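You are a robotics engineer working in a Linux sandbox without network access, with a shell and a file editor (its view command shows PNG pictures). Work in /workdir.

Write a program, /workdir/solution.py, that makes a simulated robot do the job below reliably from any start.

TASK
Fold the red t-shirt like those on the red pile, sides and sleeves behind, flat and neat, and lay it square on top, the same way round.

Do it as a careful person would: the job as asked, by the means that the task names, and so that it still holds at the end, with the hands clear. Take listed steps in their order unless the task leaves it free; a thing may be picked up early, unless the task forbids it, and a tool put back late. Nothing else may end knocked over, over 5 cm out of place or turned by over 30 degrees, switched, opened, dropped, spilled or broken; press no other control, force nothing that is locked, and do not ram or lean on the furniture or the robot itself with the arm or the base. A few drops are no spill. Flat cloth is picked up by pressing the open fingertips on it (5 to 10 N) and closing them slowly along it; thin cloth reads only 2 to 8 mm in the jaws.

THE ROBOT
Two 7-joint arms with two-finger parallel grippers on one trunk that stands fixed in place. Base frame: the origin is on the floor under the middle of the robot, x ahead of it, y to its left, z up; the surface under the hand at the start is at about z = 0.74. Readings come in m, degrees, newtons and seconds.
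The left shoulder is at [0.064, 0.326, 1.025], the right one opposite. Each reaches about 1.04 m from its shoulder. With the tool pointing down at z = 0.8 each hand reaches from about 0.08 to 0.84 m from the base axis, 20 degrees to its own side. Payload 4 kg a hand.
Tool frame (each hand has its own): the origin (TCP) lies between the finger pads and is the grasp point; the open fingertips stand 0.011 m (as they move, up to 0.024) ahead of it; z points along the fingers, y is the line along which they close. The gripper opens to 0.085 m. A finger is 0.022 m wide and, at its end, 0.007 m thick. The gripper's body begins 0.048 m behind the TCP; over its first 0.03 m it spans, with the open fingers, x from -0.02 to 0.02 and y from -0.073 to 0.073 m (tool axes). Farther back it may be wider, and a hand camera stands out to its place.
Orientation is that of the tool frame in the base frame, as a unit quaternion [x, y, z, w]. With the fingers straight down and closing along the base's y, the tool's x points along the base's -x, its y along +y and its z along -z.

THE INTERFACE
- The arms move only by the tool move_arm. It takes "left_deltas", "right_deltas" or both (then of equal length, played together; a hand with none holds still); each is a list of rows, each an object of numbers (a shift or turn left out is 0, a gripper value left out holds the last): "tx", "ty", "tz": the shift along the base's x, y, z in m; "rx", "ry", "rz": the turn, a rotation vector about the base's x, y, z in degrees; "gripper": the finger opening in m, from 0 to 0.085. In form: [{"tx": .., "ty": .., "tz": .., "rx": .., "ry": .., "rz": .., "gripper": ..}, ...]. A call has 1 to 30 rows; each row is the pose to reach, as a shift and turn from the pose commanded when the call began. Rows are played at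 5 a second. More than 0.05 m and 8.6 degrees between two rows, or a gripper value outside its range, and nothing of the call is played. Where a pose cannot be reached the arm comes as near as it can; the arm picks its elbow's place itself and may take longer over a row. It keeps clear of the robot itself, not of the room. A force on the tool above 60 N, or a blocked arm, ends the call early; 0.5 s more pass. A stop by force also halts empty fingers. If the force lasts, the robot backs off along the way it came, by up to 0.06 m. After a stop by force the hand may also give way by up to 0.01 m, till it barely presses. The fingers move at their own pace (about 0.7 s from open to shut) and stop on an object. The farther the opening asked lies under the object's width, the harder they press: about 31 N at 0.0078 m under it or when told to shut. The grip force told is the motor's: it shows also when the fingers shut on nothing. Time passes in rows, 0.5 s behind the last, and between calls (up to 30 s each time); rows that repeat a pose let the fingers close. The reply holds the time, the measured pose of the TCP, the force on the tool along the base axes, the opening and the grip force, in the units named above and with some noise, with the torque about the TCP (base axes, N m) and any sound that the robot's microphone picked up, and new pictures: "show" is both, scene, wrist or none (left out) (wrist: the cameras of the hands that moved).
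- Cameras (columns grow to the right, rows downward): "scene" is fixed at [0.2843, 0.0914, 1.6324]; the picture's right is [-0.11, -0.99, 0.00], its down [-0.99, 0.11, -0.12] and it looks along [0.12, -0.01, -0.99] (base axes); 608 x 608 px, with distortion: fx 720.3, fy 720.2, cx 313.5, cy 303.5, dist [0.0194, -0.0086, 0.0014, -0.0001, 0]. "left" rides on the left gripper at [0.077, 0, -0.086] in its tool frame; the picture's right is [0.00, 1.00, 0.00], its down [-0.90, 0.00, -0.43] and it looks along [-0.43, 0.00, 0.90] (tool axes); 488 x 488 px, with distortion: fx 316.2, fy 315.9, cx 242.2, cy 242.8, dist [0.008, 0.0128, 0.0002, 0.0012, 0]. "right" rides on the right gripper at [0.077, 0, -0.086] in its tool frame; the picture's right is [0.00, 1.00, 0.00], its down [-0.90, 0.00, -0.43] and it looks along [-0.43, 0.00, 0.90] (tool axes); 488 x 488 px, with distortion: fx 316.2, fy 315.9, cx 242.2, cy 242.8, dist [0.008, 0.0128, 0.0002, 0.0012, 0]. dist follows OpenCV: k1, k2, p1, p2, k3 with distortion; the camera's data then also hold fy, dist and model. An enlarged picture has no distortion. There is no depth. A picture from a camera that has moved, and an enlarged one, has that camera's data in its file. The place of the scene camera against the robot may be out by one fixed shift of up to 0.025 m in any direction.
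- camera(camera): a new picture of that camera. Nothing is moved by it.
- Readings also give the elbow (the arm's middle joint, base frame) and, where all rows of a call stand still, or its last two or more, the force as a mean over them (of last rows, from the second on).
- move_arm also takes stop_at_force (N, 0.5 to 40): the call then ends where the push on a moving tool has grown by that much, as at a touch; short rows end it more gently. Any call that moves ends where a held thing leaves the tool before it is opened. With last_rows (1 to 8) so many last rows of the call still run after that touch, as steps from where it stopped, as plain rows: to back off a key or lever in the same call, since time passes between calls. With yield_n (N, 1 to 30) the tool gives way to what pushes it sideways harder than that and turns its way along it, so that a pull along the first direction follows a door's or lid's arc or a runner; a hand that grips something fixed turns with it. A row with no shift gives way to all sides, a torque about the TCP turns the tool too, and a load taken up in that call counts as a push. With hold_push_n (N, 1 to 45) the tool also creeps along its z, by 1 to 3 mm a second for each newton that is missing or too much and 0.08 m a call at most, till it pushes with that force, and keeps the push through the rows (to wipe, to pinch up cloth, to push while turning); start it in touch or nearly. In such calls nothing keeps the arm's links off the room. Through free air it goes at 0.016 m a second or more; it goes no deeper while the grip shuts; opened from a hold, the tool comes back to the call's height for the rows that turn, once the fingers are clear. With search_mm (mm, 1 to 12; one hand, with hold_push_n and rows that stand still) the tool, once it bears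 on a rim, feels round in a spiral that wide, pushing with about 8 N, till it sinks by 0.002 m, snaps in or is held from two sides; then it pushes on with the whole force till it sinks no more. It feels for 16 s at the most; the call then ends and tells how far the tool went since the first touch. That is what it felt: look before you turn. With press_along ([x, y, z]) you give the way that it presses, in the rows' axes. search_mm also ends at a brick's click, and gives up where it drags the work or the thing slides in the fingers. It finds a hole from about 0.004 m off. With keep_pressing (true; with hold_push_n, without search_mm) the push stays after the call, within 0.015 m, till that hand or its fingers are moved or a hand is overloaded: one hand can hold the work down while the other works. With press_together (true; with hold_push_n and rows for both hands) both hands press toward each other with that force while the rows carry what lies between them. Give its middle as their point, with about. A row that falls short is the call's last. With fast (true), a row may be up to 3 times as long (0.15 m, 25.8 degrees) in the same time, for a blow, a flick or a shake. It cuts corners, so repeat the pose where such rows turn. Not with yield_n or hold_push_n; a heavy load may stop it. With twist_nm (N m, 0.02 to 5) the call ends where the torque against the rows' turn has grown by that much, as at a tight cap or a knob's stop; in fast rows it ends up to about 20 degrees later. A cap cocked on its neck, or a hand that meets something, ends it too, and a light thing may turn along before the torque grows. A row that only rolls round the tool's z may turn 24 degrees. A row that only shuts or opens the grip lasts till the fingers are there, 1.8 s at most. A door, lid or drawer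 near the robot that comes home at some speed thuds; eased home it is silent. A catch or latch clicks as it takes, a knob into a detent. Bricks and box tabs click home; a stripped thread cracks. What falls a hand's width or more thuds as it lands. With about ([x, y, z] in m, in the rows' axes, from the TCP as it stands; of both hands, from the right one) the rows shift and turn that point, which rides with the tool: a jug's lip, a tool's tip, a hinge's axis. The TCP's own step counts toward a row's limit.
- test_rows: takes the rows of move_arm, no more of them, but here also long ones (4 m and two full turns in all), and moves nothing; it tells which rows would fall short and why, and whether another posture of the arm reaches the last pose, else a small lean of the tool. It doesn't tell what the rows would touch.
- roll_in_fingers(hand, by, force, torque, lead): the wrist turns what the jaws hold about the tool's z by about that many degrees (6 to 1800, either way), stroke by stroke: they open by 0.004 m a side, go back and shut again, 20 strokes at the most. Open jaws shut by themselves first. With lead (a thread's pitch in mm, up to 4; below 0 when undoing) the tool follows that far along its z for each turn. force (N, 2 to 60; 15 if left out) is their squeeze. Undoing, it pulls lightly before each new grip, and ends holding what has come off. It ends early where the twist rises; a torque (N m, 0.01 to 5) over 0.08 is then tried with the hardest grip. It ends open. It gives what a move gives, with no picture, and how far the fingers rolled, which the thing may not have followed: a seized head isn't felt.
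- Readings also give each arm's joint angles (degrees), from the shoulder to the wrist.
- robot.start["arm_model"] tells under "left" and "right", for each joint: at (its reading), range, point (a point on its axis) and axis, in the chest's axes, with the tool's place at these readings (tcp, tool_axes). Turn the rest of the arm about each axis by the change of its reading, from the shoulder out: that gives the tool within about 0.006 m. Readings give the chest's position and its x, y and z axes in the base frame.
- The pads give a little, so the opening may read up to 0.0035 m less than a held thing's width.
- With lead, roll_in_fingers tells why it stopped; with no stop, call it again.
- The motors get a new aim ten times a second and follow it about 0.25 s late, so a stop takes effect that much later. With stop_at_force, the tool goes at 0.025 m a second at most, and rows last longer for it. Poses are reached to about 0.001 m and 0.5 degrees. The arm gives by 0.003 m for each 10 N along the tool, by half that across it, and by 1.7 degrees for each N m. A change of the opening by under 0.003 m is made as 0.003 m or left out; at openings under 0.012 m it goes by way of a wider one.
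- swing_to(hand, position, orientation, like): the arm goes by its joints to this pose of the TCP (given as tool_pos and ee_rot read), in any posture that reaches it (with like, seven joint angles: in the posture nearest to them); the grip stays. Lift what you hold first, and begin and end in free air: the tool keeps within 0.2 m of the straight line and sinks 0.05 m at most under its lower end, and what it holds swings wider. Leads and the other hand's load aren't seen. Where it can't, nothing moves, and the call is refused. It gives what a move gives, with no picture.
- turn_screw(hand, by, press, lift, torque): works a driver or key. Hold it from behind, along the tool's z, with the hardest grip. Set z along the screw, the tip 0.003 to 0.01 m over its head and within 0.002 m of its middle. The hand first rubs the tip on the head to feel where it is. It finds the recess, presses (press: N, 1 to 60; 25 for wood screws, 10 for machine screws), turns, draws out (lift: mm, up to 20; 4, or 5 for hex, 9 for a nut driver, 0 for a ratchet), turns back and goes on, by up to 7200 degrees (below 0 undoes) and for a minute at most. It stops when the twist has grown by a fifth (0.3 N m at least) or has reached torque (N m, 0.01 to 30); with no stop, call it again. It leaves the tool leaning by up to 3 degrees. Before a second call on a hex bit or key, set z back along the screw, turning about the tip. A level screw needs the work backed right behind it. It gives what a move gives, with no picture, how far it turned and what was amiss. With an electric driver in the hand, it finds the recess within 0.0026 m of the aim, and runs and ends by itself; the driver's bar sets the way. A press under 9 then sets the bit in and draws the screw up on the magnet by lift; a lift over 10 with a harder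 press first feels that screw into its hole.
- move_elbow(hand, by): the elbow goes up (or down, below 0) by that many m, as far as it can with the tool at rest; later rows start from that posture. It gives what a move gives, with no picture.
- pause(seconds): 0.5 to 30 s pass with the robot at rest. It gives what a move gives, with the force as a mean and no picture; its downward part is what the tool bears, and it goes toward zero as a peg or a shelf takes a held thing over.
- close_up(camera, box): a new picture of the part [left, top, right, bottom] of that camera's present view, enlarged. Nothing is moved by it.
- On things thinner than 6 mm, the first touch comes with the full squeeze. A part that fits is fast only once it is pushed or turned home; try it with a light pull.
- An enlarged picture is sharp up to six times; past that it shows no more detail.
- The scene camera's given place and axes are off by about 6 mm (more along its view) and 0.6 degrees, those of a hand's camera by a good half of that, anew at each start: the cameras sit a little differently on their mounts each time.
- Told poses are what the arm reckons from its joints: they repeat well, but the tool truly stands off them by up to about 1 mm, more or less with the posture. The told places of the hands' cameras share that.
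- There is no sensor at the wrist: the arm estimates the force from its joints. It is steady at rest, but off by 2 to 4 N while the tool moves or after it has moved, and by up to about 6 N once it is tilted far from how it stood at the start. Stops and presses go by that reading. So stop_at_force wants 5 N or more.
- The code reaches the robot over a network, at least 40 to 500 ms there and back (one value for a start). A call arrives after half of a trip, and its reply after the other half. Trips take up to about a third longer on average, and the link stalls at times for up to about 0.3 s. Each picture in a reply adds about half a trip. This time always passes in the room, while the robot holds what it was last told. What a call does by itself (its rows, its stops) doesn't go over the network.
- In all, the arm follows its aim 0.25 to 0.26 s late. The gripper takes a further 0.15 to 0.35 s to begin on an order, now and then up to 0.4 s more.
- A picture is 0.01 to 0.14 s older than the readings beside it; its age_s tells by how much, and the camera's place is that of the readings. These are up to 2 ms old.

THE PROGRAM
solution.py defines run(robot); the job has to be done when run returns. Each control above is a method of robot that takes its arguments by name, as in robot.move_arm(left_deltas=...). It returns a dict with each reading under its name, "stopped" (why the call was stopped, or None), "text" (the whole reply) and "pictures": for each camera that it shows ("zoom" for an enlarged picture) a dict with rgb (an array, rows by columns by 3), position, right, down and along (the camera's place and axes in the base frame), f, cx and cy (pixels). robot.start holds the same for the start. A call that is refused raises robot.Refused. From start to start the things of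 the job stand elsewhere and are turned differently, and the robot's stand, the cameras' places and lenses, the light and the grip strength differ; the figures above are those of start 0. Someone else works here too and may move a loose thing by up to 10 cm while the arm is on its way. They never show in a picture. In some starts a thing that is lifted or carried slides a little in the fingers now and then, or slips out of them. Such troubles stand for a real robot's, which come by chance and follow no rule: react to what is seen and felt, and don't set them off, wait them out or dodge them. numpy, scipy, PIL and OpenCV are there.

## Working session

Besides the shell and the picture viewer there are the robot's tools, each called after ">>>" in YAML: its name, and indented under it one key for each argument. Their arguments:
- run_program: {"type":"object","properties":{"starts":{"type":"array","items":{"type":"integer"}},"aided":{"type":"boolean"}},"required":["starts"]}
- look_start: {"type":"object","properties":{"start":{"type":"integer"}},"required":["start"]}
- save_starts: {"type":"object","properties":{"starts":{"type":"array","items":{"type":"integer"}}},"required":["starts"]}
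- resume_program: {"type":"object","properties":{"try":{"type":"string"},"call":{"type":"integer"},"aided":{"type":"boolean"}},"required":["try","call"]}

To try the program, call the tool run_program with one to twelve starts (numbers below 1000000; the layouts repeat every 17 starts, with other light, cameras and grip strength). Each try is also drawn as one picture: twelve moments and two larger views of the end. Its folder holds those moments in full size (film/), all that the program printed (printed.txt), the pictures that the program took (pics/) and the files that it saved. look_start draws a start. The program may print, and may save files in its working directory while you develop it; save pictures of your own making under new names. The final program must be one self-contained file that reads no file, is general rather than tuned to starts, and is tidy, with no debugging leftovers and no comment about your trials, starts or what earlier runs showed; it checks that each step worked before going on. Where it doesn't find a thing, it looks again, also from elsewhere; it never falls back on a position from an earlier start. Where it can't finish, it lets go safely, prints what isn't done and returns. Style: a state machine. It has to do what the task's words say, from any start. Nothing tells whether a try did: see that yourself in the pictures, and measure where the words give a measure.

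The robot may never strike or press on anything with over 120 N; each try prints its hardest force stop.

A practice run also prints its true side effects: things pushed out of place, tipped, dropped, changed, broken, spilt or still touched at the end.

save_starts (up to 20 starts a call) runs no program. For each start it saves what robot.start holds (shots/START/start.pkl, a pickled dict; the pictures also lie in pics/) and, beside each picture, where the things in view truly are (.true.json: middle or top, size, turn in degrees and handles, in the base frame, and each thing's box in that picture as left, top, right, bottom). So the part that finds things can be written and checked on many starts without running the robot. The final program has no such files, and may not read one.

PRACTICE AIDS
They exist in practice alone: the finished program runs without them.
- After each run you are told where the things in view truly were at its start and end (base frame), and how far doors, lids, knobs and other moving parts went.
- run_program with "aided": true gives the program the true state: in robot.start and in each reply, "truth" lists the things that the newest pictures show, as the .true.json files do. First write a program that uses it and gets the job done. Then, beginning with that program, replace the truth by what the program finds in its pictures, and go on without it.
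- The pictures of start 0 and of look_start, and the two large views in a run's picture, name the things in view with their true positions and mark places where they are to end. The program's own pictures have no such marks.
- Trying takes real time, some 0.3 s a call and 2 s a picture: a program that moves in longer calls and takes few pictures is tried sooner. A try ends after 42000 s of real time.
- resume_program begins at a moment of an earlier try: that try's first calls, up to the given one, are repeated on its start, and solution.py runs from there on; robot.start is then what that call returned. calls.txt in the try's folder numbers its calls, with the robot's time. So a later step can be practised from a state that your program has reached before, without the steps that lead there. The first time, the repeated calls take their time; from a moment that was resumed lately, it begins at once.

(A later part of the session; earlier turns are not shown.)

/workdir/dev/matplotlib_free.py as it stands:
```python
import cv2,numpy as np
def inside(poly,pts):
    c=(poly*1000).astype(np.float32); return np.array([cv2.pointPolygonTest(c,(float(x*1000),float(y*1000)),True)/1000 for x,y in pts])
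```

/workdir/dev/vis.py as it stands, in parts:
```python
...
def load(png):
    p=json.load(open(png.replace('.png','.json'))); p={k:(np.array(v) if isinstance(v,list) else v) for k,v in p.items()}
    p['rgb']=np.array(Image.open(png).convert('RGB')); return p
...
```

```bash
cd /workdir; cat dev/fake.py; cat dev/layouts.py; ls runs | tail -30; cat runs/014_start11/log.txt
```

```text
"""crude stand-in robot: PBD sheet without self-collision, painter's renderer"""
import numpy as np, cv2, pickle, sys, os
from scipy.spatial.transform import Rotation as R
from scipy import sparse
from matplotlib_free import inside
class Refused(Exception): pass
LAY={3:((0.21,0.6),0,(0.536,-0.39,-96),(0.41,0.039)),0:((0.206,0.695),0,(0.555,-0.39,-90),(0.426,0.16)),1:((0.36,0.748),0,(0.704,-0.206,-108),(0.609,0.198)),2:((0.258,0.25),0,(0.589,-0.77,-73),(0.509,-0.376)),4:((0.207,0.30),0,(0.491,-0.733,-97),(0.413,-0.352)),5:((0.212,0.70),0,(0.488,-0.279,-97),(0.486,0.143)),7:((0.255,1.05),0,(0.525,-0.012,-68),(0.56,0.465)),9:((0.254,0.555),0,(0.52,-0.54,-96),(0.499,-0.104)),10:((0.358,0.448),0,(0.685,-0.65,-70),(0.592,-0.201)),11:((0.21,0.697),0,(0.488,-0.253,-106),(0.451,0.17)),13:((0.21,0.41),0,(0.497,-0.558,-96),(0.424,-0.223)),14:((0.306,0.495),0,(0.575,-0.49,-68),(0.59,-0.126)),15:((0.784,0.141),-45,(0.26,-0.743,-122),(0.516,-0.534))}
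HALF=np.array([(0,0),(0.23,0),(0.23,0.41),(0.26,0.395),(0.345,0.52),(0.21,0.625),(0.072,0.68),(0,0.667)])
if os.path.exists('/workdir/dev/half.npy'): HALF=np.load('/workdir/dev/half.npy')
class Fake:
    Refused=Refused
    def __init__(s,k):
        st=pickle.load(open('/workdir/shots/0/start.pkl','rb')); s.start=st; s.t=0
        c,a,s.pile,heap=LAY[k]; s.c=np.array(c); a=np.radians(a); s.b=np.array([np.cos(a),np.sin(a)]); s.a=np.array([s.b[1],-s.b[0]])
        s.P={h:np.array(st[h+'_tool_pos']) for h in('left','right')}; s.R={h:R.from_quat(st[h+'_ee_rot']) for h in s.P}; s.G={h:0.085 for h in s.P}; s.held={h:None for h in s.P}
        from scipy.spatial import Delaunay
        poly=np.vstack([HALF,(HALF*[-1,1])[-2:0:-1]]); pts=[]
        for p,q in zip(poly,np.roll(poly,-1,0)):
            n=max(1,int(round(np.linalg.norm(q-p)/0.035))); pts+=[p+(q-p)*i/n for i in range(n)]
        g=np.array([(x+0.0175*(j%2),y) for j,y in enumerate(np.arange(0.03,0.8,0.03)) for x in np.arange(-0.525,0.5,0.035)])
        U=np.vstack([pts,g[inside(poly,g)>0.018]]); T=Delaunay(U).simplices; s.T=T[inside(poly,U[T].mean(1))>0.002]; s.U=U
        E=np.unique(np.sort(np.vstack([s.T[:,[0,1]],s.T[:,[1,2]],s.T[:,[0,2]]]),1),axis=0); s.L=np.linalg.norm(U[E[:,0]]-U[E[:,1]],axis=1)
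        n=len(U); s.A=sparse.csr_matrix((np.r_[np.ones(len(E)),-np.ones(len(E))],(np.r_[np.arange(len(E)),np.arange(len(E))],np.r_[E[:,0],E[:,1]])),(len(E),n)); s.K=(s.A.T@s.A).toarray(); s.inv={}
        r=U-[0,0.5]; d=np.linalg.norm(r,axis=1); th=np.arctan2(r[:,1],r[:,0])
        s.X=np.c_[heap[0]+0.1-d*0.35+0.02*np.sin(d*30),heap[1]+0.2*d*np.sin(3*th),0.745+0.12*d*(1+np.cos(3*th))*.5]; d=np.linalg.norm(U-[0.23*(1 if k%2 else -1),0],axis=1); s.X=np.c_[heap[0]-0.13+0.3*d+0.01*np.sin(40*d),heap[1]+0.13*np.minimum(d*3,1)*np.sin(9*U[:,0]+7*U[:,1]),0.745+0.02*d*(1+np.cos(20*U[:,0]))]; s.V=s.X*0; s.layer=np.zeros(n); s.awake=0; s.clock=0
    def flat(s,c,ang):
        a=np.radians(ang); up=np.array([np.cos(a),np.sin(a)]); out=np.array([up[1],-up[0]])
        s.X=np.c_[c+s.U[:,:1]*out+(s.U[:,1:]-0.34)*up,np.full(len(s.U),0.742)]; s.V=s.X*0; s.layer[:]=0; s.awake=0
    def floor(s,X):
        o=X[:,:2]-s.c; on=(o@s.b>0)&(o@s.a>0)&(X[:,2]>0.70); p=s.pilelocal(X[:,:2]); onp=(np.abs(p[:,0])<0.186)&(np.abs(p[:,1])<0.143)
        return np.where(onp,0.781,np.where(on,0.742,0.0))
    def pilelocal(s,xy):
        a=np.radians(s.pile[2]+90); u=np.array([np.cos(a),np.sin(a)]); o=xy-s.pile[:2]; return np.stack([o@u,o@[-u[1],u[0]]],-1)
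    def step(s,dt):
        pins={}
        for h,v in s.held.items():
            if v is not None:
                for i,o in zip(*v): pins[i]=s.P[h]+s.R[h].apply([0,0,0.02])+o
        s.awake=1.0 if pins else s.awake-dt
        if s.awake<=0: return
        key=tuple(sorted(pins)); m=0.004; w=np.zeros(len(s.X)); w[list(key)]=50
        if key not in s.inv: s.inv={key:np.linalg.inv(s.K+np.diag(m+w))}
        tgt=s.X*0
        for i,p in pins.items(): tgt[i]=p
        s.V*=0.9; s.V[:,2]-=9.8*dt; Y=s.X+s.V*dt; X=Y.copy(); fl=s.floor(s.X); lam=X*0
        for it in range(14):
            D=s.A@X; D*=(s.L/np.maximum(np.linalg.norm(D,axis=1),1e-9))[:,None]
            X=s.inv[key]@(s.A.T@D+m*(Y+lam)+w[:,None]*tgt)
            n=np.maximum(lam[:,2]+(fl-X[:,2]),0); t=lam[:,:2]-(X-s.X)[:,:2]; tn=np.linalg.norm(t,axis=1); lam=np.c_[t*np.minimum(1,0.6*n/np.maximum(tn,1e-9))[:,None],n]
        X[:,2]=np.maximum(X[:,2],fl); s.V=(X-s.X)/dt; s.X=X; s.clock+=dt; s.layer[X[:,2]>fl+0.015]=s.clock
    def reply(s,show=(),stopped=None):
        r={'time_s':s.t,'stopped':stopped,'text':'','pictures':{h:s.render(h) for h in show}}
        for h in s.P: r.update({h+'_tool_pos':s.P[h].tolist(),h+'_ee_rot':s.R[h].as_quat().tolist(),h+'_width':max(s.G[h],0.004 if s.held[h] else 0),h+'_contact_force':[0,0,0],h+'_grip_force':0,h+'_joint angles':[0]})
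        return r
    def render(s,h):
        p=dict(position=s.P[h]+s.R[h].apply([0.077,0,-0.086]),right=s.R[h].apply([0,1,0]),down=s.R[h].apply([-0.903,0,-0.43]),along=s.R[h].apply([-0.43,0,0.903]),f=316.,cx=243.,cy=243.)
        u,v=np.meshgrid((np.arange(488)-243)/316,(np.arange(488)-243)/316); d=p['along']+u[...,None]*p['right']+v[...,None]*p['down']
        def hit(z): return (p['position']+d*((z-p['position'][2])/np.minimum(d[...,2:],-1e-3)))[...,:2]
        im=np.zeros((488,488,3),np.uint8)+np.uint8([90,62,55]); o=hit(0.74)-s.c; im[(o@s.b>0)&(o@s.a>0)&(o@s.a<1.5)]=(170,165,150); im[(o@s.b>0.78)]=(215,215,215)
        for z in(0.75,0.765,0.779):
            q=s.pilelocal(hit(z)); im[(np.abs(q[...,0])<0.172)&(np.abs(q[...,1])<0.136)&(q[...,0]<np.interp(np.abs(q[...,1]),[0,0.072,0.136],[0.158,0.172,0.145]))]=(140,58,50)
        im[(np.abs(q[...,0]+0.02)<0.03)&(np.abs(q[...,1])<0.06)]=(200,190,170)
        o=s.X-p['position']; z=o@p['along']; uv=np.c_[o@p['right'],o@p['down']]/np.maximum(z,1e-3)[:,None]*316+243
        N=np.cross(s.X[s.T[:,1]]-s.X[s.T[:,0]],s.X[s.T[:,2]]-s.X[s.T[:,0]]); C=s.U[s.T].mean(1)
        for i in np.argsort(s.layer[s.T].mean(1)+s.X[s.T,2].mean(1)):
            t=s.T[i]
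            if z[t].min()<0.03: continue
            front=N[i]@o[t[0]]<0; pr=front and abs(C[i,0])<0.06 and abs(C[i,1]-0.475)<0.03
            cv2.fillConvexPoly(im,np.round(uv[t]*8).astype(np.int32),(200,190,170) if pr else (140,58,50),shift=3)
        p['rgb']=im; return p
    def swing_to(s,hand,position,orientation,like=None):
        s.P[hand]=np.array(position); s.R[hand]=R.from_quat(orientation); s.t+=7; return s.reply()
    def camera(s,camera): return s.reply([camera])
    def pause(s,seconds):
        for i in range(int(seconds*50)): s.step(0.02)
        s.t+=seconds; return s.reply()
    def move_arm(s,left_deltas=None,right_deltas=None,show='none',fast=False,stop_at_force=None,**kw):
        D={h:d for h,d in(('left',left_deltas),('right',right_deltas)) if d}; assert len({len(d) for d in D.values()})==1; n=len(next(iter(D.values()))); assert n<=30
        W={h:[(s.P[h],s.R[h],s.G[h])]+[(s.P[h]+[r['tx'],r['ty'],r['tz']],R.from_rotvec([r['rx'],r['ry'],r['rz']],degrees=True)*s.R[h],r['gripper']) for r in d] for h,d in D.items()}
        for h,w in W.items():
            for a,b in zip(w,w[1:]):
                if np.linalg.norm(a[0]-b[0])>(0.15 if fast else 0.05) or np.degrees((a[1]*b[1].inv()).magnitude())>(25.8 if fast else 8.6): raise Refused('row too long')
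                sh=np.array([0.06,0.33 if h=='left' else -0.33,1.025])
                if np.linalg.norm(b[0]-b[1].apply([0,0,0.31])-sh)>0.733: print('   OUT OF REACH',h,b[0].round(2))
        stop=None
        for k in range(n):
            for i in range(1,11):
                for h,w in W.items(): s.P[h]=w[k][0]+(w[k+1][0]-w[k][0])*i/10; s.R[h]=w[k+1][1]
                s.step(0.02)
                if stop_at_force:
                    for h in W:
                        z=s.R[h].apply([0,0,1]); tip=s.P[h]+z*(np.sqrt(0.0578**2-(s.G[h]/2-0.0054)**2)-0.0333)
                        if tip[2]-0.011*np.hypot(*z[:2])<s.floor(tip[None])[0]: stop='push'
                    if all(s.held.values()) and np.linalg.norm(s.P['left']-s.P['right'])>np.linalg.norm(s.U[s.held['left'][0][0]]-s.U[s.held['right'][0][0]]): stop='push'
                if stop: break
            s.t+=0.2
            if stop: break
            if np.linalg.norm(s.P['left']-s.P['right'])<0.16: print('   HANDS CLOSE',s.P['left'].round(2),s.P['right'].round(2))
            for h,w in W.items():
                g=w[k+1][2]
                if g==0 and s.G[h]>0:
                    tip=s.P[h]+s.R[h].apply([0,0,0.02]); d=np.linalg.norm((s.X-tip)[:,:2],axis=1)+(np.abs(s.X[:,2]-tip[2])>0.08); i=np.argsort(d)[:1]; i=i[d[i]<0.03]
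                    if len(i): s.held[h]=(list(i),[np.zeros(3)])
                if g>0.01: s.held[h]=None
                s.G[h]=g
        for i in range(30): s.step(0.02)
        s.t+=0.7
        return s.reply(list(D) if show in('wrist','both') else (),stop)
if __name__=='__main__':
    src=open('/workdir/solution.py').read()
    for k in map(int,sys.argv[1:]):
        d=f'/tmp/fake_start{k}'; os.system(f'rm -rf {d}; mkdir {d}'); os.chdir(d); g={}; exec(compile(src,'/workdir/solution.py','exec'),g); f=Fake(k)
        if os.environ.get('FLAT'):
            old=g['Job'].take_corner
            def take_corner(job,f=f):
                lane,_=job.plan_lane(1,0.62,0.53,0.85); job.spot=lane.point(0,-0.2); f.flat(job.spot,g['heading'](lane.along)); return job.inspect
            g['Job'].take_corner=take_corner
            g['Job'].sides=lambda job,shirt:[s for s in g['find_sides'](shirt) if s.doubt<0.02]
        g['run'](f); print(k,'done',round(f.t))
import sys,pickle,glob
exec(open('/workdir/solution.py').read())
class R: start=pickle.load(open('/workdir/shots/0/start.pkl','rb'))
def job_for(k):
    j=Job(R); configure(j,k)
    w=[l for r in('010','008','009') for f in glob.glob(f'/workdir/runs/{r}_start{k}/log.txt') for l in open(f) if l.startswith('table')][0].replace('[',' ').replace(']',' ').split()
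    j.table=Table(np.array([float(w[1]),float(w[2])]),toward(float(w[3])),float(w[4])); j.pile=Packet([float(w[6]),float(w[7])],toward(float(w[8])+90),float(w[9]),float(w[10]))
    return j
010_start4
010_start5
010_start6
010_start7
011_start5
012_start11
013_start0
013_start1
013_start11
013_start12
013_start13
013_start2
013_start3
013_start4
013_start5
013_start6
013_start8
013_start9
014_start0
014_start11
014_start12
014_start13
014_start14
014_start2
014_start22
014_start3
014_start4
014_start5
014_start8
014_start9
== survey
1 7.3s/20 swin0 l[0.4,0.3601,1.3003] w85.1 F[1.1,2.4,2.0] g0 J[-12,-6,-6,68,-1,98,6] 
2 14.9s/42 swin0 r[0.3999,-0.3602,1.3001] w85.1 F[0.7,1.0,-1.1] g0 J[-1,-6,3,68,1,98,5] 
3 15.9s/48 move1 l[0.3798,0.3603,1.3006] w85.1 F[-0.2,1.1,1.3] g0 J[-12,-4,-5,64,-1,106,6] r[0.3798,-0.3596,1.2997] w85.1 F[-0.2,0.0,1.5] g0 J[-1,-4,4,64,0,106,5] 
      T neck[0.583,0.119,0.749] own[[0.335,0.254,0.742],[0.457,0.188,0.741],[0.346,0.123,0.743],[0.409,0.267,0.741]] top0.881 open0.13
4 17.4s/55 move3 l[0.6194,0.3595,1.3005] w85.1 F[-1.0,1.4,1.2] g0 J[-5,13,-3,54,1,78,2] r[0.619,-0.3609,1.3024] w85.1 F[-2.1,1.3,1.0] g0 J[-1,13,4,54,-1,78,4] 
      T neck[0.583,0.119,0.749] own[[0.335,0.254,0.742],[0.457,0.188,0.741],[0.346,0.123,0.743],[0.409,0.267,0.741]] top0.881 open0.13
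5 18.9s/61 move2 l[0.4805,0.4102,1.1895] w85.1 F[0.1,0.8,0.8] g0 J[-11,8,1,72,-1,89,0] r[0.4901,-0.2554,1.1883] w85.1 F[0.3,0.5,-0.5] g0 J[8,10,-2,70,0,90,0] 
      T neck[0.583,0.119,0.749] own[[0.335,0.254,0.742],[0.457,0.188,0.741],[0.346,0.123,0.743],[0.409,0.267,0.741]] top0.881 open0.13
table [0.21  0.697] 0.0 0.78 pile [ 0.488 -0.258] -106.1 0.267 0.349 print 0.0071
== take_corner
6 21.6s/70 move5 l[0.4562,0.1723,1.1596] w85.1 F[1.1,0.2,1.0] g0 J[10,9,-15,77,3,85,-3] r[0.3617,-0.6472,1.1897] w85.1 F[-1.7,0.9,-0.1] g0 J[-27,10,26,70,-6,90,5] 
      T neck[0.583,0.119,0.749] own[[0.335,0.254,0.742],[0.457,0.188,0.741],[0.346,0.123,0.743],[0.409,0.267,0.741]] top0.881 open0.13
   pinch {'left': ([0.338, 0.244], -25)} {'opening': 0.032, 'thick': 0.008}
7 24.5s/138 move6 l[0.3384,0.2441,0.7834] w31.9 F[0.9,0.5,0.6] g0 J[12,29,-7,135,12,17,-4] 
8 26.2s/264 move7F l[0.3389,0.2436,0.7665] w31.9 F[0.9,2.3,3.8] g0 J[12,32,-6,135,13,13,-4] stopped in row 5 (left hand): the force on the tool changed by as much
9 29.3s/500 move7 l[0.3385,0.2436,0.7669] w2.5 F[1.5,1.4,4.9] g30 J[13,32,-5,135,12,14,-4] 
== take_opposite
10 33.9s/790 move13 l[0.3594,0.0656,1.5679] w2.5 F[-1.1,0.7,-1.5] g30 J[15,0,-25,27,-1,95,49] 
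      T neck[0.468,0.074,0.876] own[[0.377,0.058,1.551],[0.344,0.122,1.126],[0.311,-0.008,0.793],[0.343,0.029,1.03]] top1.569 open0.07
11 38.0s/1017 move13 l[0.36,0.6073,1.0409] w2.5 F[0.7,-0.3,0.3] g30 J[-26,15,22,91,-6,75,139] 
      T neck[0.448,0.117,0.742] own[[0.36,0.614,1.016],[0.342,0.432,0.742],[0.306,-0.017,0.741],[0.393,0.26,0.748]] top1.029 open0.31
12 41.4s/1223 move8 r[0.359,0.1635,1.0695] w85.1 F[-0.7,0.9,0.2] g0 J[44,34,-31,60,18,81,-11] 
      T neck[0.448,0.117,0.742] own[[0.361,0.613,1.016],[0.342,0.432,0.742],[0.306,-0.017,0.741],[0.393,0.26,0.748]] top1.03 open0.31
13 42.9s/1329 move3 r[0.342,-0.0193,0.8813] w85.1 F[-0.1,1.1,-0.3] g0 J[23,31,-36,105,23,51,20] 
      T neck[0.448,0.117,0.742] own[[0.361,0.613,1.016],[0.342,0.432,0.742],[0.306,-0.017,0.741],[0.393,0.26,0.748]] top1.03 open0.31
   pinch {'right': ([0.335, 0.002], 102)} {'thick': 0.004}
14 45.2s/1473 move2 r[0.335,0.0023,0.7784] w40.0 F[-2.1,0.5,-0.2] g0 J[29,44,-32,108,35,39,20] 
      T neck[0.448,0.117,0.742] own[[0.361,0.613,1.016],[0.342,0.432,0.742],[0.293,-0.016,0.741],[0.393,0.26,0.748]] top1.029 open0.31
15 47.0s/1566 move6F r[0.3349,0.0021,0.7651] w40.3 F[-1.2,-1.1,2.0] g0 J[30,45,-30,109,37,36,19] stopped in row 5 (right hand): the force on the tool changed by as muc
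      T neck[0.448,0.117,0.742] own[[0.361,0.613,1.016],[0.342,0.432,0.742],[0.291,-0.018,0.741],[0.393,0.26,0.748]] top1.029 open0.31
16 50.4s/1749 move7 r[0.3352,0.0023,0.7664] w4.5 F[-1.7,0.5,3.9] g28 J[30,45,-31,108,36,37,20] 
      T neck[0.448,0.117,0.742] own[[0.361,0.613,1.016],[0.342,0.432,0.742],[0.309,-0.015,0.741],[0.393,0.26,0.748]] top1.029 open0.31
== lay_diagonal
   lane (-1, 0.68, 0.56, 0.76) [0.33  0.307] 0 travel 0.55
17 55.4s/1999 move11 l[0.8808,0.6448,1.2977] w2.5 F[-1.2,1.9,1.0] g30 J[-17,45,18,27,-19,43,117] r[0.8795,-0.0314,1.2981] w4.5 F[-1.9,0.6,-2.2] g28 J[12,47,-36,26,38,46,59] 
      T neck[0.882,0.059,1.007] own[[0.901,0.659,1.289],[0.88,0.378,0.913],[0.92,-0.026,1.263],[0.916,0.381,0.805]] top1.302 open0.17
18 57.1s/2079 move1F l[0.8788,0.6458,1.303] w2.5 F[-1.5,1.8,0.4] g30 J[-17,45,18,26,-19,44,116] r[0.8796,-0.0333,1.2996] w4.5 F[-1.3,3.4,-1.6] g28 J[12,47,-36,26,38,47,59] 
      T neck[0.886,0.059,1.009] own[[0.898,0.661,1.294],[0.874,0.38,0.919],[0.92,-0.028,1.265],[0.896,0.384,0.81]] top1.303 open0.16
   tension 0.8 span 0.679
19 62.0s/2338 move15 l[0.3306,0.6367,0.8083] w2.5 F[2.3,1.9,0.2] g30 J[-36,34,18,113,-18,36,156] r[0.3301,-0.0241,0.8111] w3.9 F[-0.3,0.3,-0.7] g27 J[26,38,-33,112,32,40,12] 
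      T neck[0.6,0.054,0.742] own[[0.331,0.643,0.782],[0.659,0.379,0.742],[0.33,-0.039,0.763],[0.815,0.37,0.742]] top0.808 open0.54
20 64.3s/2436 move6 l[0.3292,0.6368,0.9106] w35.6 F[2.6,2.4,0.4] g0 J[-36,23,18,106,-8,53,147] r[0.3296,-0.0227,0.9101] w35.3 F[-0.5,0.3,-1.2] g0 J[19,29,-42,104,23,56,19] 
      T neck[0.601,0.054,0.742] own[[0.354,0.673,0.742],[0.659,0.379,0.742],[0.303,-0.032,0.759],[0.815,0.37,0.743]] top0.782 open0.56
== inspect
21 68.5s/2450 move8 l[0.6516,0.4912,1.2197] w85.1 F[2.8,-0.2,1.8] g0 J[-6,36,33,28,-24,102,7] r[0.5939,0.0285,1.2194] w85.1 F[-1.7,0.6,-1.7] g0 J[25,35,-27,32,20,91,-6] 
      T neck[0.601,0.054,0.742] own[[0.354,0.673,0.742],[0.659,0.379,0.742],[0.303,-0.032,0.759],[0.815,0.37,0.743]] top0.782 open0.56
22 71.0s/2457 move3 l[0.3926,0.5052,1.2194] w85.1 F[1.0,-0.2,-0.2] g0 J[10,2,40,74,-1,94,2] r[0.3921,0.1059,1.2199] w85.1 F[-2.9,0.4,0.9] g0 J[42,32,-33,34,21,106,-8] 
      T neck[0.601,0.054,0.742] own[[0.354,0.673,0.742],[0.659,0.379,0.742],[0.303,-0.032,0.759],[0.815,0.37,0.743]] top0.782 open0.56
   sides [(7.4, False, -56, 34), (16.9, False, -82, 8), (32.7, False, -36, -126)] print 0.0032 area 0.191
   pinch {'left': ([0.353, 0.659], -49), 'right': ([0.734, 0.219], 131)} {}
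23 75.2s/2502 move9 l[0.351,0.6591,0.7756] w50.1 F[1.2,1.0,0.6] g0 J[-20,46,44,109,-46,44,-41] r[0.727,0.2189,0.7774] w50.4 F[-1.9,-1.2,0.1] g0 J[47,78,-5,29,41,49,-63] 
24 76.8s/2554 move6F l[0.3532,0.659,0.7618] w50.1 F[3.2,1.2,1.5] g0 J[-21,48,43,109,-47,43,-40] stopped in row 5 (left hand): the force on the tool changed by as much
25 78.8s/2626 move6F r[0.7295,0.2202,0.7653] w50.4 F[0.1,1.4,-1.3] g0 J[47,80,-5,28,41,48,-63] stopped in row 6 (right hand): the force on the tool changed by as muc
26 91.7s/3269 move8 l[0.3529,0.6591,0.7647] w3.6 F[2.0,-1.0,5.9] g11 J[-21,47,43,109,-47,43,-40] r[0.7273,0.2192,0.7681] w3.1 F[-0.5,0.9,1.7] g13 J[47,80,-5,28,41,49,-62] 
== lay_by_side
   lane (np.float64(1.0), 0.62, 0.6, 0.85) [0.87  0.262] 0 travel 0.6
27 94.8s/3479 move11 l[0.2698,0.5556,1.3403] w3.6 F[-0.3,1.4,-1.2] g10 J[13,-13,38,62,16,107,-57] r[0.2703,-0.0331,1.3368] w2.8 F[0.0,0.5,-2.5] g12 J[40,0,-14,54,0,105,-91] 
      T neck[0.25,-0.079,1.133] own[[0.275,0.569,1.324],[0.285,0.543,0.892],[0.201,0.019,0.776],[0.272,0.025,1.17]] top1.341 open0.14
28 96.3s/3537 move2F l[0.2702,0.5713,1.3394] w3.6 F[2.0,-0.1,-1.2] g10 J[13,-11,42,60,14,107,-53] r[0.2703,-0.0485,1.3405] w2.8 F[-1.2,3.0,-0.8] g12 J[39,-1,-13,55,-1,106,-89] 
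      T neck[0.259,-0.083,1.132] own[[0.275,0.585,1.324],[0.264,0.548,0.892],[0.202,0.032,0.783],[0.29,0.043,1.192]] top1.341 open0.1
   tension 1.5 span 0.62
29 101.0s/3757 move17 l[0.8697,0.5621,0.7753] w3.6 F[1.2,1.9,0.9] g10 J[-8,78,44,28,-49,58,-61] r[0.87,-0.0387,0.7756] w2.8 F[-0.5,1.2,-1.4] g12 J[19,77,-4,25,4,50,-57] 
      T neck[0.683,-0.092,0.742] own[[0.877,0.574,0.758],[0.465,0.56,0.745],[0.322,0.027,0.748],[0.795,0.057,0.741]] top0.775 open0.88
30 103.1s/3836 move6 l[0.8495,0.555,0.8703] w34.7 F[2.3,0.4,-1.8] g0 J[-8,70,44,27,-45,68,-63] r[0.8467,-0.0461,0.8697] w34.4 F[-1.3,-0.3,-4.2] g0 J[19,69,-4,27,4,60,-57] 
      T neck[0.681,-0.094,0.742] own[[0.903,0.563,0.746],[0.465,0.56,0.745],[0.321,0.027,0.748],[0.795,0.057,0.741]] top0.764 open0.9
== inspect
31 105.3s/3852 move6 l[0.6917,0.4416,1.2222] w85.1 F[-0.8,0.7,0.3] g0 J[0,37,40,27,-30,98,8] r[0.6509,-0.0215,1.2212] w84.8 F[-2.7,0.1,-0.7] g0 J[22,34,-16,33,11,85,-3] 
      T neck[0.681,-0.094,0.742] own[[0.903,0.563,0.746],[0.465,0.56,0.745],[0.321,0.027,0.748],[0.795,0.057,0.741]] top0.764 open0.9
32 107.6s/3859 move2 l[0.4924,0.46,1.2193] w85.1 F[-0.4,0.8,2.4] g0 J[15,15,48,62,-14,98,11] r[0.4769,0.047,1.2206] w84.8 F[-2.1,1.9,-0.9] g0 J[36,31,-18,34,12,104,-4] 
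      T neck[0.681,-0.094,0.742] own[[0.903,0.563,0.746],[0.465,0.56,0.745],[0.321,0.027,0.748],[0.795,0.057,0.741]] top0.764 open0.9
   sides [(5.4, True, -87, -177), (7.8, True, -87, 3), (12.5, True, -107, -17)] print 0.0063 area 0.317
   half line [-0.009  0.019] [0.467 0.459]
   half plan 0.027
   pinch {'left': ([0.89, 0.246], -178), 'right': ([0.463, 0.234], 2)} {'yaws': {'left': np.float64(181.6694184473909), 'right': np.float64(181.6694184473909)}}
33 116.2s/3914 move8 l[0.8866,0.2483,0.7782] w50.4 F[0.8,-0.5,-0.3] g0 J[-2,80,-48,28,56,60,-24] r[0.4623,0.2356,0.7756] w50.1 F[-2.0,-1.6,-0.1] g0 J[52,69,-7,37,7,74,-55] 
34 117.9s/3973 move6F l[0.891,0.2461,0.7666] w50.4 F[1.2,2.0,3.4] g1 J[-1,81,-47,26,56,60,-22] stopped in row 5 (left hand): the force on the tool changed by as much
35 119.6s/4038 move6F r[0.4639,0.2342,0.764] w50.1 F[-2.2,1.3,1.4] g1 J[52,70,-7,39,7,72,-55] stopped in row 5 (right hand): the force on the tool changed by as muc
36 124.4s/4236 move8 l[0.8911,0.2467,0.7693] w3.6 F[0.6,2.3,2.6] g18 J[-1,81,-47,25,56,60,-22] r[0.4639,0.2339,0.7668] w3.6 F[-0.2,0.8,3.9] g30 J[52,70,-7,38,7,72,-55] 
== fold_in_half
37 129.2s/4407 move20 l[0.6649,0.4701,1.1683] w3.6 F[0.7,2.9,1.3] g18 J[-23,44,-46,26,36,104,-112] r[0.8506,0.0695,1.168] w3.6 F[-2.4,2.3,-2.1] g30 J[22,53,-22,27,24,49,81] 
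      T neck[0.789,0.247,0.82] own[[0.664,0.474,0.84],[0.816,0.091,0.85],[0.86,0.025,0.944],[0.65,0.5,0.916]] top1.165 open0.12
38 132.8s/4561 move11 l[0.3598,0.3209,0.7755] w3.6 F[2.0,1.3,-0.2] g18 J[-21,35,-30,133,47,24,-164] r[0.5402,-0.0672,0.7752] w3.1 F[-0.4,-0.3,0.1] g30 J[16,52,-22,84,24,49,68] 
      T neck[0.753,0.247,0.742] own[[0.56,0.435,0.742],[0.762,0.072,0.742],[0.722,-0.034,0.741],[0.506,0.44,0.741]] top0.773 open0.5
39 136.0s/4641 move6 l[0.3604,0.3195,0.8746] w35.6 F[1.3,4.2,-0.1] g0 J[-33,20,-43,126,21,40,-139] r[0.5399,-0.0665,0.8738] w35.3 F[-0.2,1.1,0.5] g0 J[15,44,-26,78,20,62,72] 
      T neck[0.753,0.247,0.742] own[[0.56,0.435,0.742],[0.762,0.072,0.742],[0.722,-0.034,0.741],[0.506,0.44,0.741]] top0.773 open0.51
== fetch_pile
40 139.4s/4650 move8 l[0.6328,0.3988,1.2204] w85.1 F[0.9,1.9,1.0] g0 J[-24,39,-66,32,47,108,-16] r[0.6028,-0.0362,1.22] w85.1 F[-0.3,-1.3,0.8] g0 J[26,36,-9,27,6,99,-1] 
      T neck[0.753,0.247,0.742] own[[0.56,0.435,0.742],[0.762,0.072,0.742],[0.722,-0.034,0.741],[0.506,0.44,0.741]] top0.773 open0.51
41 140.6s/4654 move2 l[0.5135,0.4024,1.2194] w85.1 F[2.0,1.8,0.4] g0 J[-48,28,-77,58,34,103,-24] r[0.5127,0.003,1.2188] w85.1 F[-0.6,0.7,-2.4] g0 J[33,32,-10,31,7,106,-3] 
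      T neck[0.753,0.247,0.742] own[[0.56,0.435,0.742],[0.762,0.072,0.742],[0.722,-0.034,0.741],[0.506,0.44,0.741]] top0.773 open0.51
   half 26 0.002 0.0009 [ 0.363 -0.01 ] [0.308 0.332 0.362 0.36  0.328 0.296] [0.23  0.235]
42 142.5s/4662 move3 l[0.4797,0.4097,1.1908] w85.1 F[0.8,1.8,-0.7] g0 J[-59,24,-81,69,29,96,-24] r[0.4885,-0.2586,1.191] w85.1 F[-0.5,1.1,-0.5] g0 J[7,10,-2,69,0,91,1] 
      T neck[0.753,0.247,0.742] own[[0.56,0.435,0.742],[0.762,0.072,0.742],[0.722,-0.034,0.741],[0.506,0.44,0.741]] top0.773 open0.51
   pile [ 0.489 -0.258] -105.4
== take_side_line
43 145.2s/4670 move2 l[0.6345,0.375,1.2194] w85.1 F[-0.3,1.7,-1.2] g0 J[-18,41,-66,26,50,112,-14] r[0.6,-0.0512,1.2212] w85.1 F[-2.9,0.1,-1.0] g0 J[26,36,-7,26,6,102,-2] 
      T neck[0.753,0.247,0.742] own[[0.56,0.435,0.742],[0.762,0.072,0.742],[0.722,-0.034,0.741],[0.506,0.44,0.741]] top0.773 open0.51
44 147.4s/4679 move2 l[0.4946,0.3765,1.2199] w85.1 F[0.3,2.0,-0.2] g0 J[-50,26,-82,62,33,103,-25] r[0.4954,-0.0233,1.2188] w85.1 F[-1.7,-0.6,1.0] g0 J[31,27,-10,40,5,103,-2] 
      T neck[0.753,0.247,0.742] own[[0.56,0.435,0.742],[0.762,0.072,0.742],[0.722,-0.034,0.741],[0.506,0.44,0.741]] top0.773 open0.51
   half 25 0.002 0.001 [ 0.362 -0.01 ] [0.308 0.33  0.36  0.36  0.327 0.298] [0.229 0.235]
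   pinch {'left': ([0.659, 0.358], -156), 'right': ([0.401, 0.244], 24)} {'thick': 0.006, 'sweeps': (), 'yaws': {'left': np.float64(203.8538587637262), 'right': np.float64(203.8538587637262)}}
45 150.6s/4724 move7 l[0.6582,0.3578,0.7736] w75.3 F[1.2,2.2,-0.3] g0 J[-25,66,-53,70,52,68,-52] r[0.4,0.245,0.7791] w50.4 F[0.7,0.9,0.2] g0 J[57,64,-6,49,6,67,-38] 
46 152.3s/4782 move7F l[0.6596,0.3578,0.7588] w75.6 F[0.4,1.2,5.6] g0 J[-25,67,-51,70,52,66,-53] stopped in row 5 (left hand): the force on the tool changed by as much
47 154.1s/4835 move7F r[0.4013,0.2446,0.7658] w50.4 F[-2.8,-0.4,0.6] g1 J[57,65,-6,49,6,66,-38] stopped in row 6 (right hand): the force on the tool changed by as muc
48 162.9s/5179 move11 l[0.659,0.3584,0.7681] w8.4 F[1.5,2.6,5.8] g3 J[-25,66,-52,70,51,67,-52] r[0.4015,0.2447,0.769] w7.3 F[-1.1,-1.4,2.1] g12 J[57,65,-6,49,6,66,-38] 
49 165.1s/5265 move4 l[0.6585,0.3583,0.7693] w8.1 F[0.7,2.6,1.0] g3 J[-25,66,-51,70,51,67,-52] 
      T neck[0.743,0.278,0.742] own[[0.584,0.421,0.742],[0.76,0.103,0.742],[0.727,-0.011,0.741],[0.512,0.436,0.741]] top0.777 open0.48
== lay_on_pile
50 169.8s/5414 move19 l[0.6593,-0.0981,1.2891] w5.6 F[-2.1,1.7,0.8] g28 J[24,42,-58,24,51,80,-31] r[0.3809,-0.0211,1.2873] w6.4 F[0.1,-1.7,-1.5] g10 J[44,13,0,47,0,105,-59] 
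      T neck[0.711,-0.124,1.179] own[[0.651,-0.092,1.178],[0.652,-0.024,0.941],[0.602,-0.132,0.816],[0.595,-0.049,1.089]] top1.305 open0.11
51 173.4s/5522 move12 l[0.5686,-0.4305,1.0747] w5.6 F[-2.6,1.8,0.2] g29 J[48,64,-53,26,59,49,-56] r[0.2898,-0.3528,1.0757] w6.4 F[1.6,-1.3,-1.0] g10 J[20,-12,20,111,4,81,-16] 
      T neck[0.624,-0.453,0.967] own[[0.554,-0.437,0.966],[0.576,-0.304,0.788],[0.563,-0.244,0.78],[0.501,-0.389,0.876]] top1.088 open0.17
52 176.9s/5663 move13 l[0.6409,-0.1585,0.8234] w5.6 F[0.8,1.9,0.2] g28 J[32,76,-52,24,52,80,-35] r[0.3672,-0.084,0.8217] w6.4 F[-0.8,-0.6,-0.1] g10 J[43,30,6,114,-5,36,-49] 
      T neck[0.667,-0.264,0.781] own[[0.6,-0.241,0.782],[0.577,-0.302,0.786],[0.562,-0.244,0.78],[0.521,-0.3,0.8]] top0.831 open0.28
53 179.0s/5745 move6 l[0.6347,-0.1531,0.92] w45.6 F[1.1,0.0,-1.9] g0 J[31,68,-56,27,53,84,-37] r[0.3678,-0.0844,0.9228] w45.6 F[-2.1,0.2,1.2] g0 J[44,20,7,108,-3,53,-51] 
      T neck[0.668,-0.266,0.781] own[[0.6,-0.242,0.781],[0.577,-0.302,0.786],[0.562,-0.244,0.78],[0.521,-0.301,0.8]] top0.831 open0.3
== check_packet
54 182.5s/5774 move6 l[0.4802,0.4084,1.1907] w85.1 F[1.9,1.3,-1.1] g0 J[-59,24,-80,69,28,96,-24] r[0.4892,-0.2576,1.1898] w85.1 F[-3.7,-0.5,-0.8] g0 J[20,10,14,70,-2,90,2] 
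      T neck[0.668,-0.266,0.781] own[[0.6,-0.242,0.781],[0.577,-0.302,0.786],[0.562,-0.244,0.78],[0.521,-0.301,0.8]] top0.831 open0.3
55 183.6s/5778 move2 r[0.5582,-0.3811,1.0406] w85.1 F[-0.9,-0.3,0.0] g0 J[7,21,19,82,-8,69,7] 
      T neck[0.668,-0.266,0.781] own[[0.6,-0.242,0.781],[0.577,-0.302,0.786],[0.562,-0.244,0.78],[0.521,-0.301,0.8]] top0.831 open0.3
56 185.1s/5783 move3 r[0.4058,-0.1826,1.0394] w85.1 F[-1.0,0.0,0.2] g0 J[28,4,5,104,0,63,0] 
      T neck[0.668,-0.266,0.781] own[[0.6,-0.242,0.781],[0.577,-0.302,0.786],[0.562,-0.244,0.78],[0.521,-0.301,0.8]] top0.831 open0.3
   packet [-0.022  0.027] -0.6
== return_pile
```

```bash
cd /workdir; cat dev/pk.py; cat dev/zl.py; python3 dev/pk.py o.png 2 014_11 014_8; python3 dev/zl.py o2.png 2 014_11 014_8
```

```text
"""usage: pk.py out.png cols run_k ...  : final packets in the pile's frame"""
import sys,os,re
sys.path.insert(0,'/workdir/dev')
from ortho import *
def state(run,name):
    f=sorted(glob.glob(f'{run}/state_*_{name}.pkl'))[-1]; d,a,s,n=pickle.load(open(f,'rb')); return d,n
def rortho(pics,c,up,hx,hy,cell,z,gain=1.45):
    U,S=np.meshgrid(np.arange(hx,-hx,-cell),np.arange(hy,-hy,-cell),indexing='ij'); XY=c+U[...,None]*up+S[...,None]*left_of(up); P=np.dstack([XY,U*0+z]); acc=0; ws=0
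    for p in pics:
        uv=project(p,P).astype(np.float32); w=cv2.remap(past_fingers(p).astype(np.float32),uv,None,cv2.INTER_LINEAR); ray=P-p['position']; w=(w*(ray[...,2]**2/norm(ray)**3)**2)**3
        acc=acc+cv2.remap(p['rgb'],uv,None,cv2.INTER_CUBIC)*w[...,None]; ws=ws+w
    im=np.ascontiguousarray(np.clip(acc/(ws[...,None]+1e-20)*gain,0,255).astype(np.uint8)[...,::-1])
    px=lambda q:(int(round((hy-(np.array(q[:2])-c)@left_of(up))/cell)),int(round((hx-(np.array(q[:2])-c)@up)/cell)))
    return im,px
def tile(ims,cols,out):
    h=min(i.shape[0] for i in ims); w=min(i.shape[1] for i in ims); ims=[i[:h,:w] for i in ims]
    while len(ims)%cols: ims.append(ims[0]*0)
    cv2.imwrite(out,np.vstack([np.hstack(ims[i:i+cols]) for i in range(0,len(ims),cols)]))
if __name__=='__main__':
    ims=[]
    for a in sys.argv[3:]:
        run='/workdir/runs/'+a.replace('_','_start'); d,n=state(run,'check_packet'); p=d['pile'][2]; pile=Packet(p['centre'],p['up'],p['width'],p['length'])
        pics=pickle.load(open(f'{run}/look_{n+1:03d}.pkl','rb'))[0]
        im,px=rortho(pics,pile.centre,pile.up,0.24,0.2,0.001,0.787)
        T=truth_at(run,n+3); mark(im,px,T['red t-shirt'][0])
        cv2.polylines(im,[np.array([px(q) for q in pile.corners()])],True,(255,255,0),1)
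        cv2.putText(im,a,(4,14),0,.5,(0,0,0),2); ims.append(im)
        print(a,{k:v for k,v in T['red t-shirt'][0].items() if k not in('name','box','own_corners')},'\n   ',T['folded red t-shirt'].get(True))
    tile(ims,int(sys.argv[2]),sys.argv[1])
import sys; sys.path.insert(0,'/workdir/dev')
from pk import *
ims=[]
for a in sys.argv[3:]:
    run='/workdir/runs/'+a.replace('_','_start'); d,n=state(run,'lay_on_pile'); p=d['pile'][2]; pile=Packet(p['centre'],p['up'],p['width'],p['length'])
    P=[load(f) for f in sorted(glob.glob(f'{run}/pics/*_right.png'))]
    L=[l for l in open(run+'/log.txt') if re.match(r'\d+ ',l) and n<int(l.split()[0])<=n+3]
    for l in L[1:2]+L[2:3]:
        r=np.array(eval(re.search(r' r(\[[^\]]*\])',l).group(1))); lp=np.array(eval(re.search(r' l(\[[^\]]*\])',l).group(1)))
        q=min(P,key=lambda q:abs(norm(q['position']-r)-0.1154)+abs(q['position'][2]-r[2]-0.09)*.3+0*1)
        q=min([q for q in P if abs(norm(q['position']-r)-0.1154)<0.006],key=lambda q:norm(q['position']-(r+0)-0.0)*0+norm((r-q['position'])@np.array([q['right'],q['down'],q['along']]).T-[0,0.0325,0.1107]))
        im=np.ascontiguousarray(np.clip(cv2.resize(q['rgb'],None,fx=1.6,fy=1.6,interpolation=cv2.INTER_CUBIC)*1.35,0,255).astype(np.uint8)[...,::-1])
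        f=lambda xy,z=0.78:tuple(int(v) for v in project(q,at(xy,z))*1.6)
        for s in(-0.139,-0.05,0.05,0.139): cv2.line(im,f(pile.point(-0.177,s)),f(pile.point(0.177,s)),(255,255,0),1)
        for u in(-0.177,0,0.177): cv2.line(im,f(pile.point(u,-0.139)),f(pile.point(u,0.139)),(255,255,0),1)
        cv2.circle(im,f(r[:2]),4,(0,255,0),-1)
        cv2.putText(im,a,(4,14),0,.5,(0,0,0),2)
        if l is L[1]: ims.append(im)
        t=truth_at(run,int(l.split()[0]))['red t-shirt'][0]
        print(a,'L',np.round(pile.local(lp),3),'R',np.round(pile.local(r),3),[(*np.round(pile.local(np.array(c)),3).tolist(),round(c[2]-0.779,3)) for c in t['own_corners']+[t['neck']]])
        print('     corners',[(*np.round(pile.local(np.array(c)),3).tolist(),round(c[2]-0.779,3)) for c in t['corners']])
tile(ims,int(sys.argv[2]),sys.argv[1])
014_11 {'centre': [0.479, -0.247, 0.794], 'corners': [[0.672, -0.135, 0.797], [0.346, -0.074, 0.809], [0.316, -0.308, 0.811], [0.618, -0.424, 0.783]], 'top_z': 0.831, 'lies_open': 0.3, 'neck': [0.668, -0.266, 0.781]} 
    {'name': 'folded red t-shirt', 'centre': [0.488, -0.253, 0.769], 'size': [0.286, 0.372, 0.02], 'yaw': -106.0, 'tilt': 0, 'foot_top_z': [0.76, 0.779]}
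014_8 {'centre': [0.562, -0.291, 0.792], 'corners': [[0.732, -0.432, 0.789], [0.709, -0.138, 0.79], [0.378, -0.167, 0.798], [0.411, -0.393, 0.815]], 'top_z': 0.829, 'lies_open': 0.3, 'neck': [0.743, -0.266, 0.781]} 
    {'name': 'folded red t-shirt', 'centre': [0.563, -0.303, 0.769], 'size': [0.286, 0.372, 0.02], 'yaw': -89.0, 'tilt': 0, 'foot_top_z': [0.76, 0.779]}
014_11 L [ 0.123 -0.145] R [-0.167 -0.145] [(0.111, -0.155, 0.187), (0.096, -0.021, 0.009), (0.068, 0.033, 0.001), (0.047, -0.123, 0.097), (0.182, -0.152, 0.188)]
     corners [(0.068, 0.035, 0.01), (-0.139, -0.055, 0.068), (-0.189, -0.149, 0.254), (0.208, -0.169, 0.114)]
014_11 L [0.12  0.136] R [-0.164  0.135] [(0.103, 0.046, 0.003), (0.097, -0.019, 0.007), (0.067, 0.033, 0.001), (0.042, -0.032, 0.021), (0.173, 0.041, 0.002)]
     corners [(0.182, 0.118, 0.004), (-0.185, 0.138, 0.011), (-0.153, -0.093, 0.032), (0.169, -0.126, 0.006)]
014_8 L [ 0.115 -0.147] R [-0.164 -0.145] [(0.123, -0.159, 0.181), (0.151, -0.082, 0.017), (0.082, 0.026, 0.002), (0.038, -0.139, 0.105), (0.183, -0.158, 0.192)]
     corners [(0.213, -0.175, 0.12), (0.063, 0.043, 0.002), (-0.186, -0.142, 0.273), (-0.154, -0.159, 0.233)]
014_8 L [0.118 0.138] R [-0.162  0.134] [(0.115, 0.049, 0.002), (0.152, -0.078, 0.002), (0.082, 0.026, 0.001), (0.036, -0.018, 0.011), (0.18, 0.039, 0.002)]
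     corners [(0.168, -0.128, 0.011), (0.188, 0.111, 0.019), (-0.183, 0.139, 0.009), (-0.154, -0.084, 0.037)]
```

View /workdir/o.png

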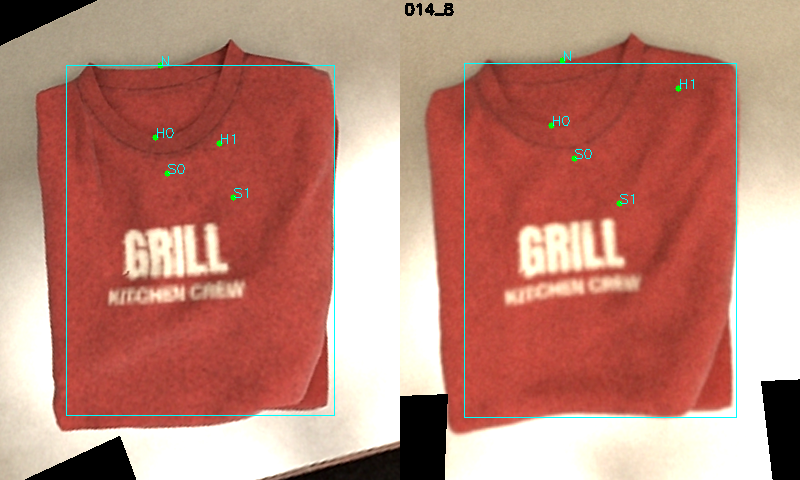

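```bash
cd /workdir; sed -n '/^def configure/,$p' runs/013_start9/solution.py; grep -h -E 'short|clear|itself|SETB' runs/013_start*/log.txt runs/014_start*/log.txt | cut -c1-420 | head -12; python3 - <<'E'
import pickle,numpy as np
s=pickle.load(open('/workdir/shots/0/start.pkl','rb'))
m=s['arm_model']['left']
for k,v in m.items(): print(k,np.round(np.array(v,dtype=object if k=='range' else float),3).tolist() if k!='range' else v)
E
```

```text
def configure(job,k):
    job.fold=0.139; job.width=0.278; job.stretch=0.015; job.hold=0.62; job.half=0.334; job.shoulder=0.2
    job.pace=0.055; job.opening=0.05
    job.variant=((('left',),(0.055,0.05),(0.016,0.022)) if k not in(5,3,9,11,8,6) else
                 (('left','right'),(0.055,0.05),(0.016,0.013)) if k in(5,3,9) else ((),(0.075,0.05),(0.026,0.022)))
def dry(job,tap):
    arms=job.arms
    def attempt(name,f):
        tap.log('==',name)
        try: f()
        except Setback as e:
            tap.log('SETBACK',e); print(name,e)
            for h in HANDS: arms.swing(h,job.aside(h))
    heap=job.spot.copy(); level=job.level
    lane,_=job.plan_lane(1,0.62,0.6,0.85)
    c=lane.point(0,-0.2); job.spot=c
    def hover(places,opening=0.05,thick=0,yaws=None,sweeps=()):
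        poses={}
        for hand,(xy,inward) in places.items():
            pose=job.pinch_pose(hand,xy,left_of(inward) if hand in sweeps else inward,0.05,(yaws or {}).get(hand))
            job.twist[hand]=pose.yaw-heading(inward); poses[hand]=pose.raised(0.075).but(grip=0.02)
        job.go(poses)
    job.pinch=hover
    def half():
        job.take_half_line([c+0.25*lane.back,c-0.25*lane.back],lane.along)
        job.level=level+0.07
        try: job.fold_in_half()
        finally: job.level=level
    attempt('half',half)
    goal=job.working_place()
    def fetch():
        job.track_pile(0.039)
        g=goal
        while g.distance(heap)<0.21 and norm(g.centre-job.pile.centre)>0.01: g=g.moved(0.01*unit(job.pile.centre-g.centre))
        tap.log('goal',g.centre.round(3),goal.centre.round(3))
        if norm(g.centre-job.pile.centre)>0.04:
            job.slide_pile(g.centre,0); job.track_pile(0.039)
    attempt('fetch',fetch)
    real=job.pile
    def zlay():
        p=job.piece; job.pile=goal
        class S:
            def edge(s,line,way): return line+0.16*way
        job.measure_half=lambda:(S(),Packet(p.point(0,0.177),p.back,0.278,0.354))
        job.take_side_line()
        job.level=level+0.02
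        try: job.lay_on_pile()
        finally: job.level=level
    attempt('zlay',zlay)
    job.pile=real
    def back():
        if norm(job.home.centre-job.pile.centre)>0.025:
            job.slide_pile(job.home.centre,25); job.track_pile(0.039)
    attempt('back',back)
SPECIAL={'take_corner':dry}; FILM=False
6 27.0s/85 move9 l[0.8568,0.3712,0.838] w19.5 F[0.2,-1.0,-0.2] g0 J[-9,72,-32,26,32,68,-4] r[0.4164,0.3262,0.8657] w20.1 F[-0.3,0.6,-2.0] g0 J[70,62,6,41,11,66,-60]  right hand out of reach, approached as far as the arm can: row 9 (row 9: the arm would meet the other arm; short by 0.058 m and 2.0 degrees)
SETBACK a hand fell short
11 48.0s/141 move18 l[0.8736,0.0202,1.3095] w20.1 F[0.1,1.9,1.9] g0 J[20,44,-4,26,4,44,-101] r[0.5981,0.071,1.3094] w20.5 F[-0.8,-1.3,-1.6] g0 J[44,31,25,27,-19,86,-44]  left hand out of reach, approached as far as the arm can: row 15 (row 15: the arm would meet the other arm; short by 0.042 m and 6.0 degrees) right hand out of reach, approached as far as the arm can: row 15 (row 15: the arm would meet the other arm;
SETBACK a hand fell short
SETBACK the cloth lies out of reach
SETBACK the cloth lies out of reach
12 48.6s/152 move18 l[0.755,0.1575,1.2692] w20.0 F[-0.8,1.0,-0.5] g0 J[176,-46,95,29,72,88,-30] r[0.4776,0.1422,1.2739] w20.4 F[-0.1,-0.4,0.0] g0 J[49,32,1,26,-1,95,-46]  left hand out of reach, approached as far as the arm can: row 10 (row 10: joint 1 at its end (1 is at the shoulder); short by 0.008 m and 1.0 degrees)
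SETBACK a hand fell short
SETBACK the cloth is not where it was laid
at [137.57, -44.0, 80.77, 85.48, 44.08, 99.57, 128.86]
range [[-175.0, 175.0], [-126.0, 126.0], [-175.0, 175.0], [2.0, 145.0], [-175.0, 175.0], [-117.0, 117.0], [-175.0, 175.0]]
point [[0.06, 0.33, -0.128], [0.064, 0.326, 0.0], [0.176, 0.42, 0.151], [0.28, 0.516, 0.307], [0.405, 0.354, 0.346], [0.47, 0.273, 0.364], [0.47, 0.272, 0.197]]
axis [[0.0, 0.0, -1.0], [0.675, -0.738, 0.0], [0.513, 0.469, 0.719], [0.632, 0.361, -0.686], [0.619, -0.767, 0.168], [0.778, 0.628, 0.0], [0.001, -0.001, -1.0]]
slides [0.0, 0.0, 0.0, 0.0, 0.0, 0.0, 0.0]
tcp [0.47, 0.272, 0.055]
tool_axes [[-1.0, -0.001, -0.001], [-0.001, 1.0, -0.001], [0.001, -0.001, -1.0]]
```

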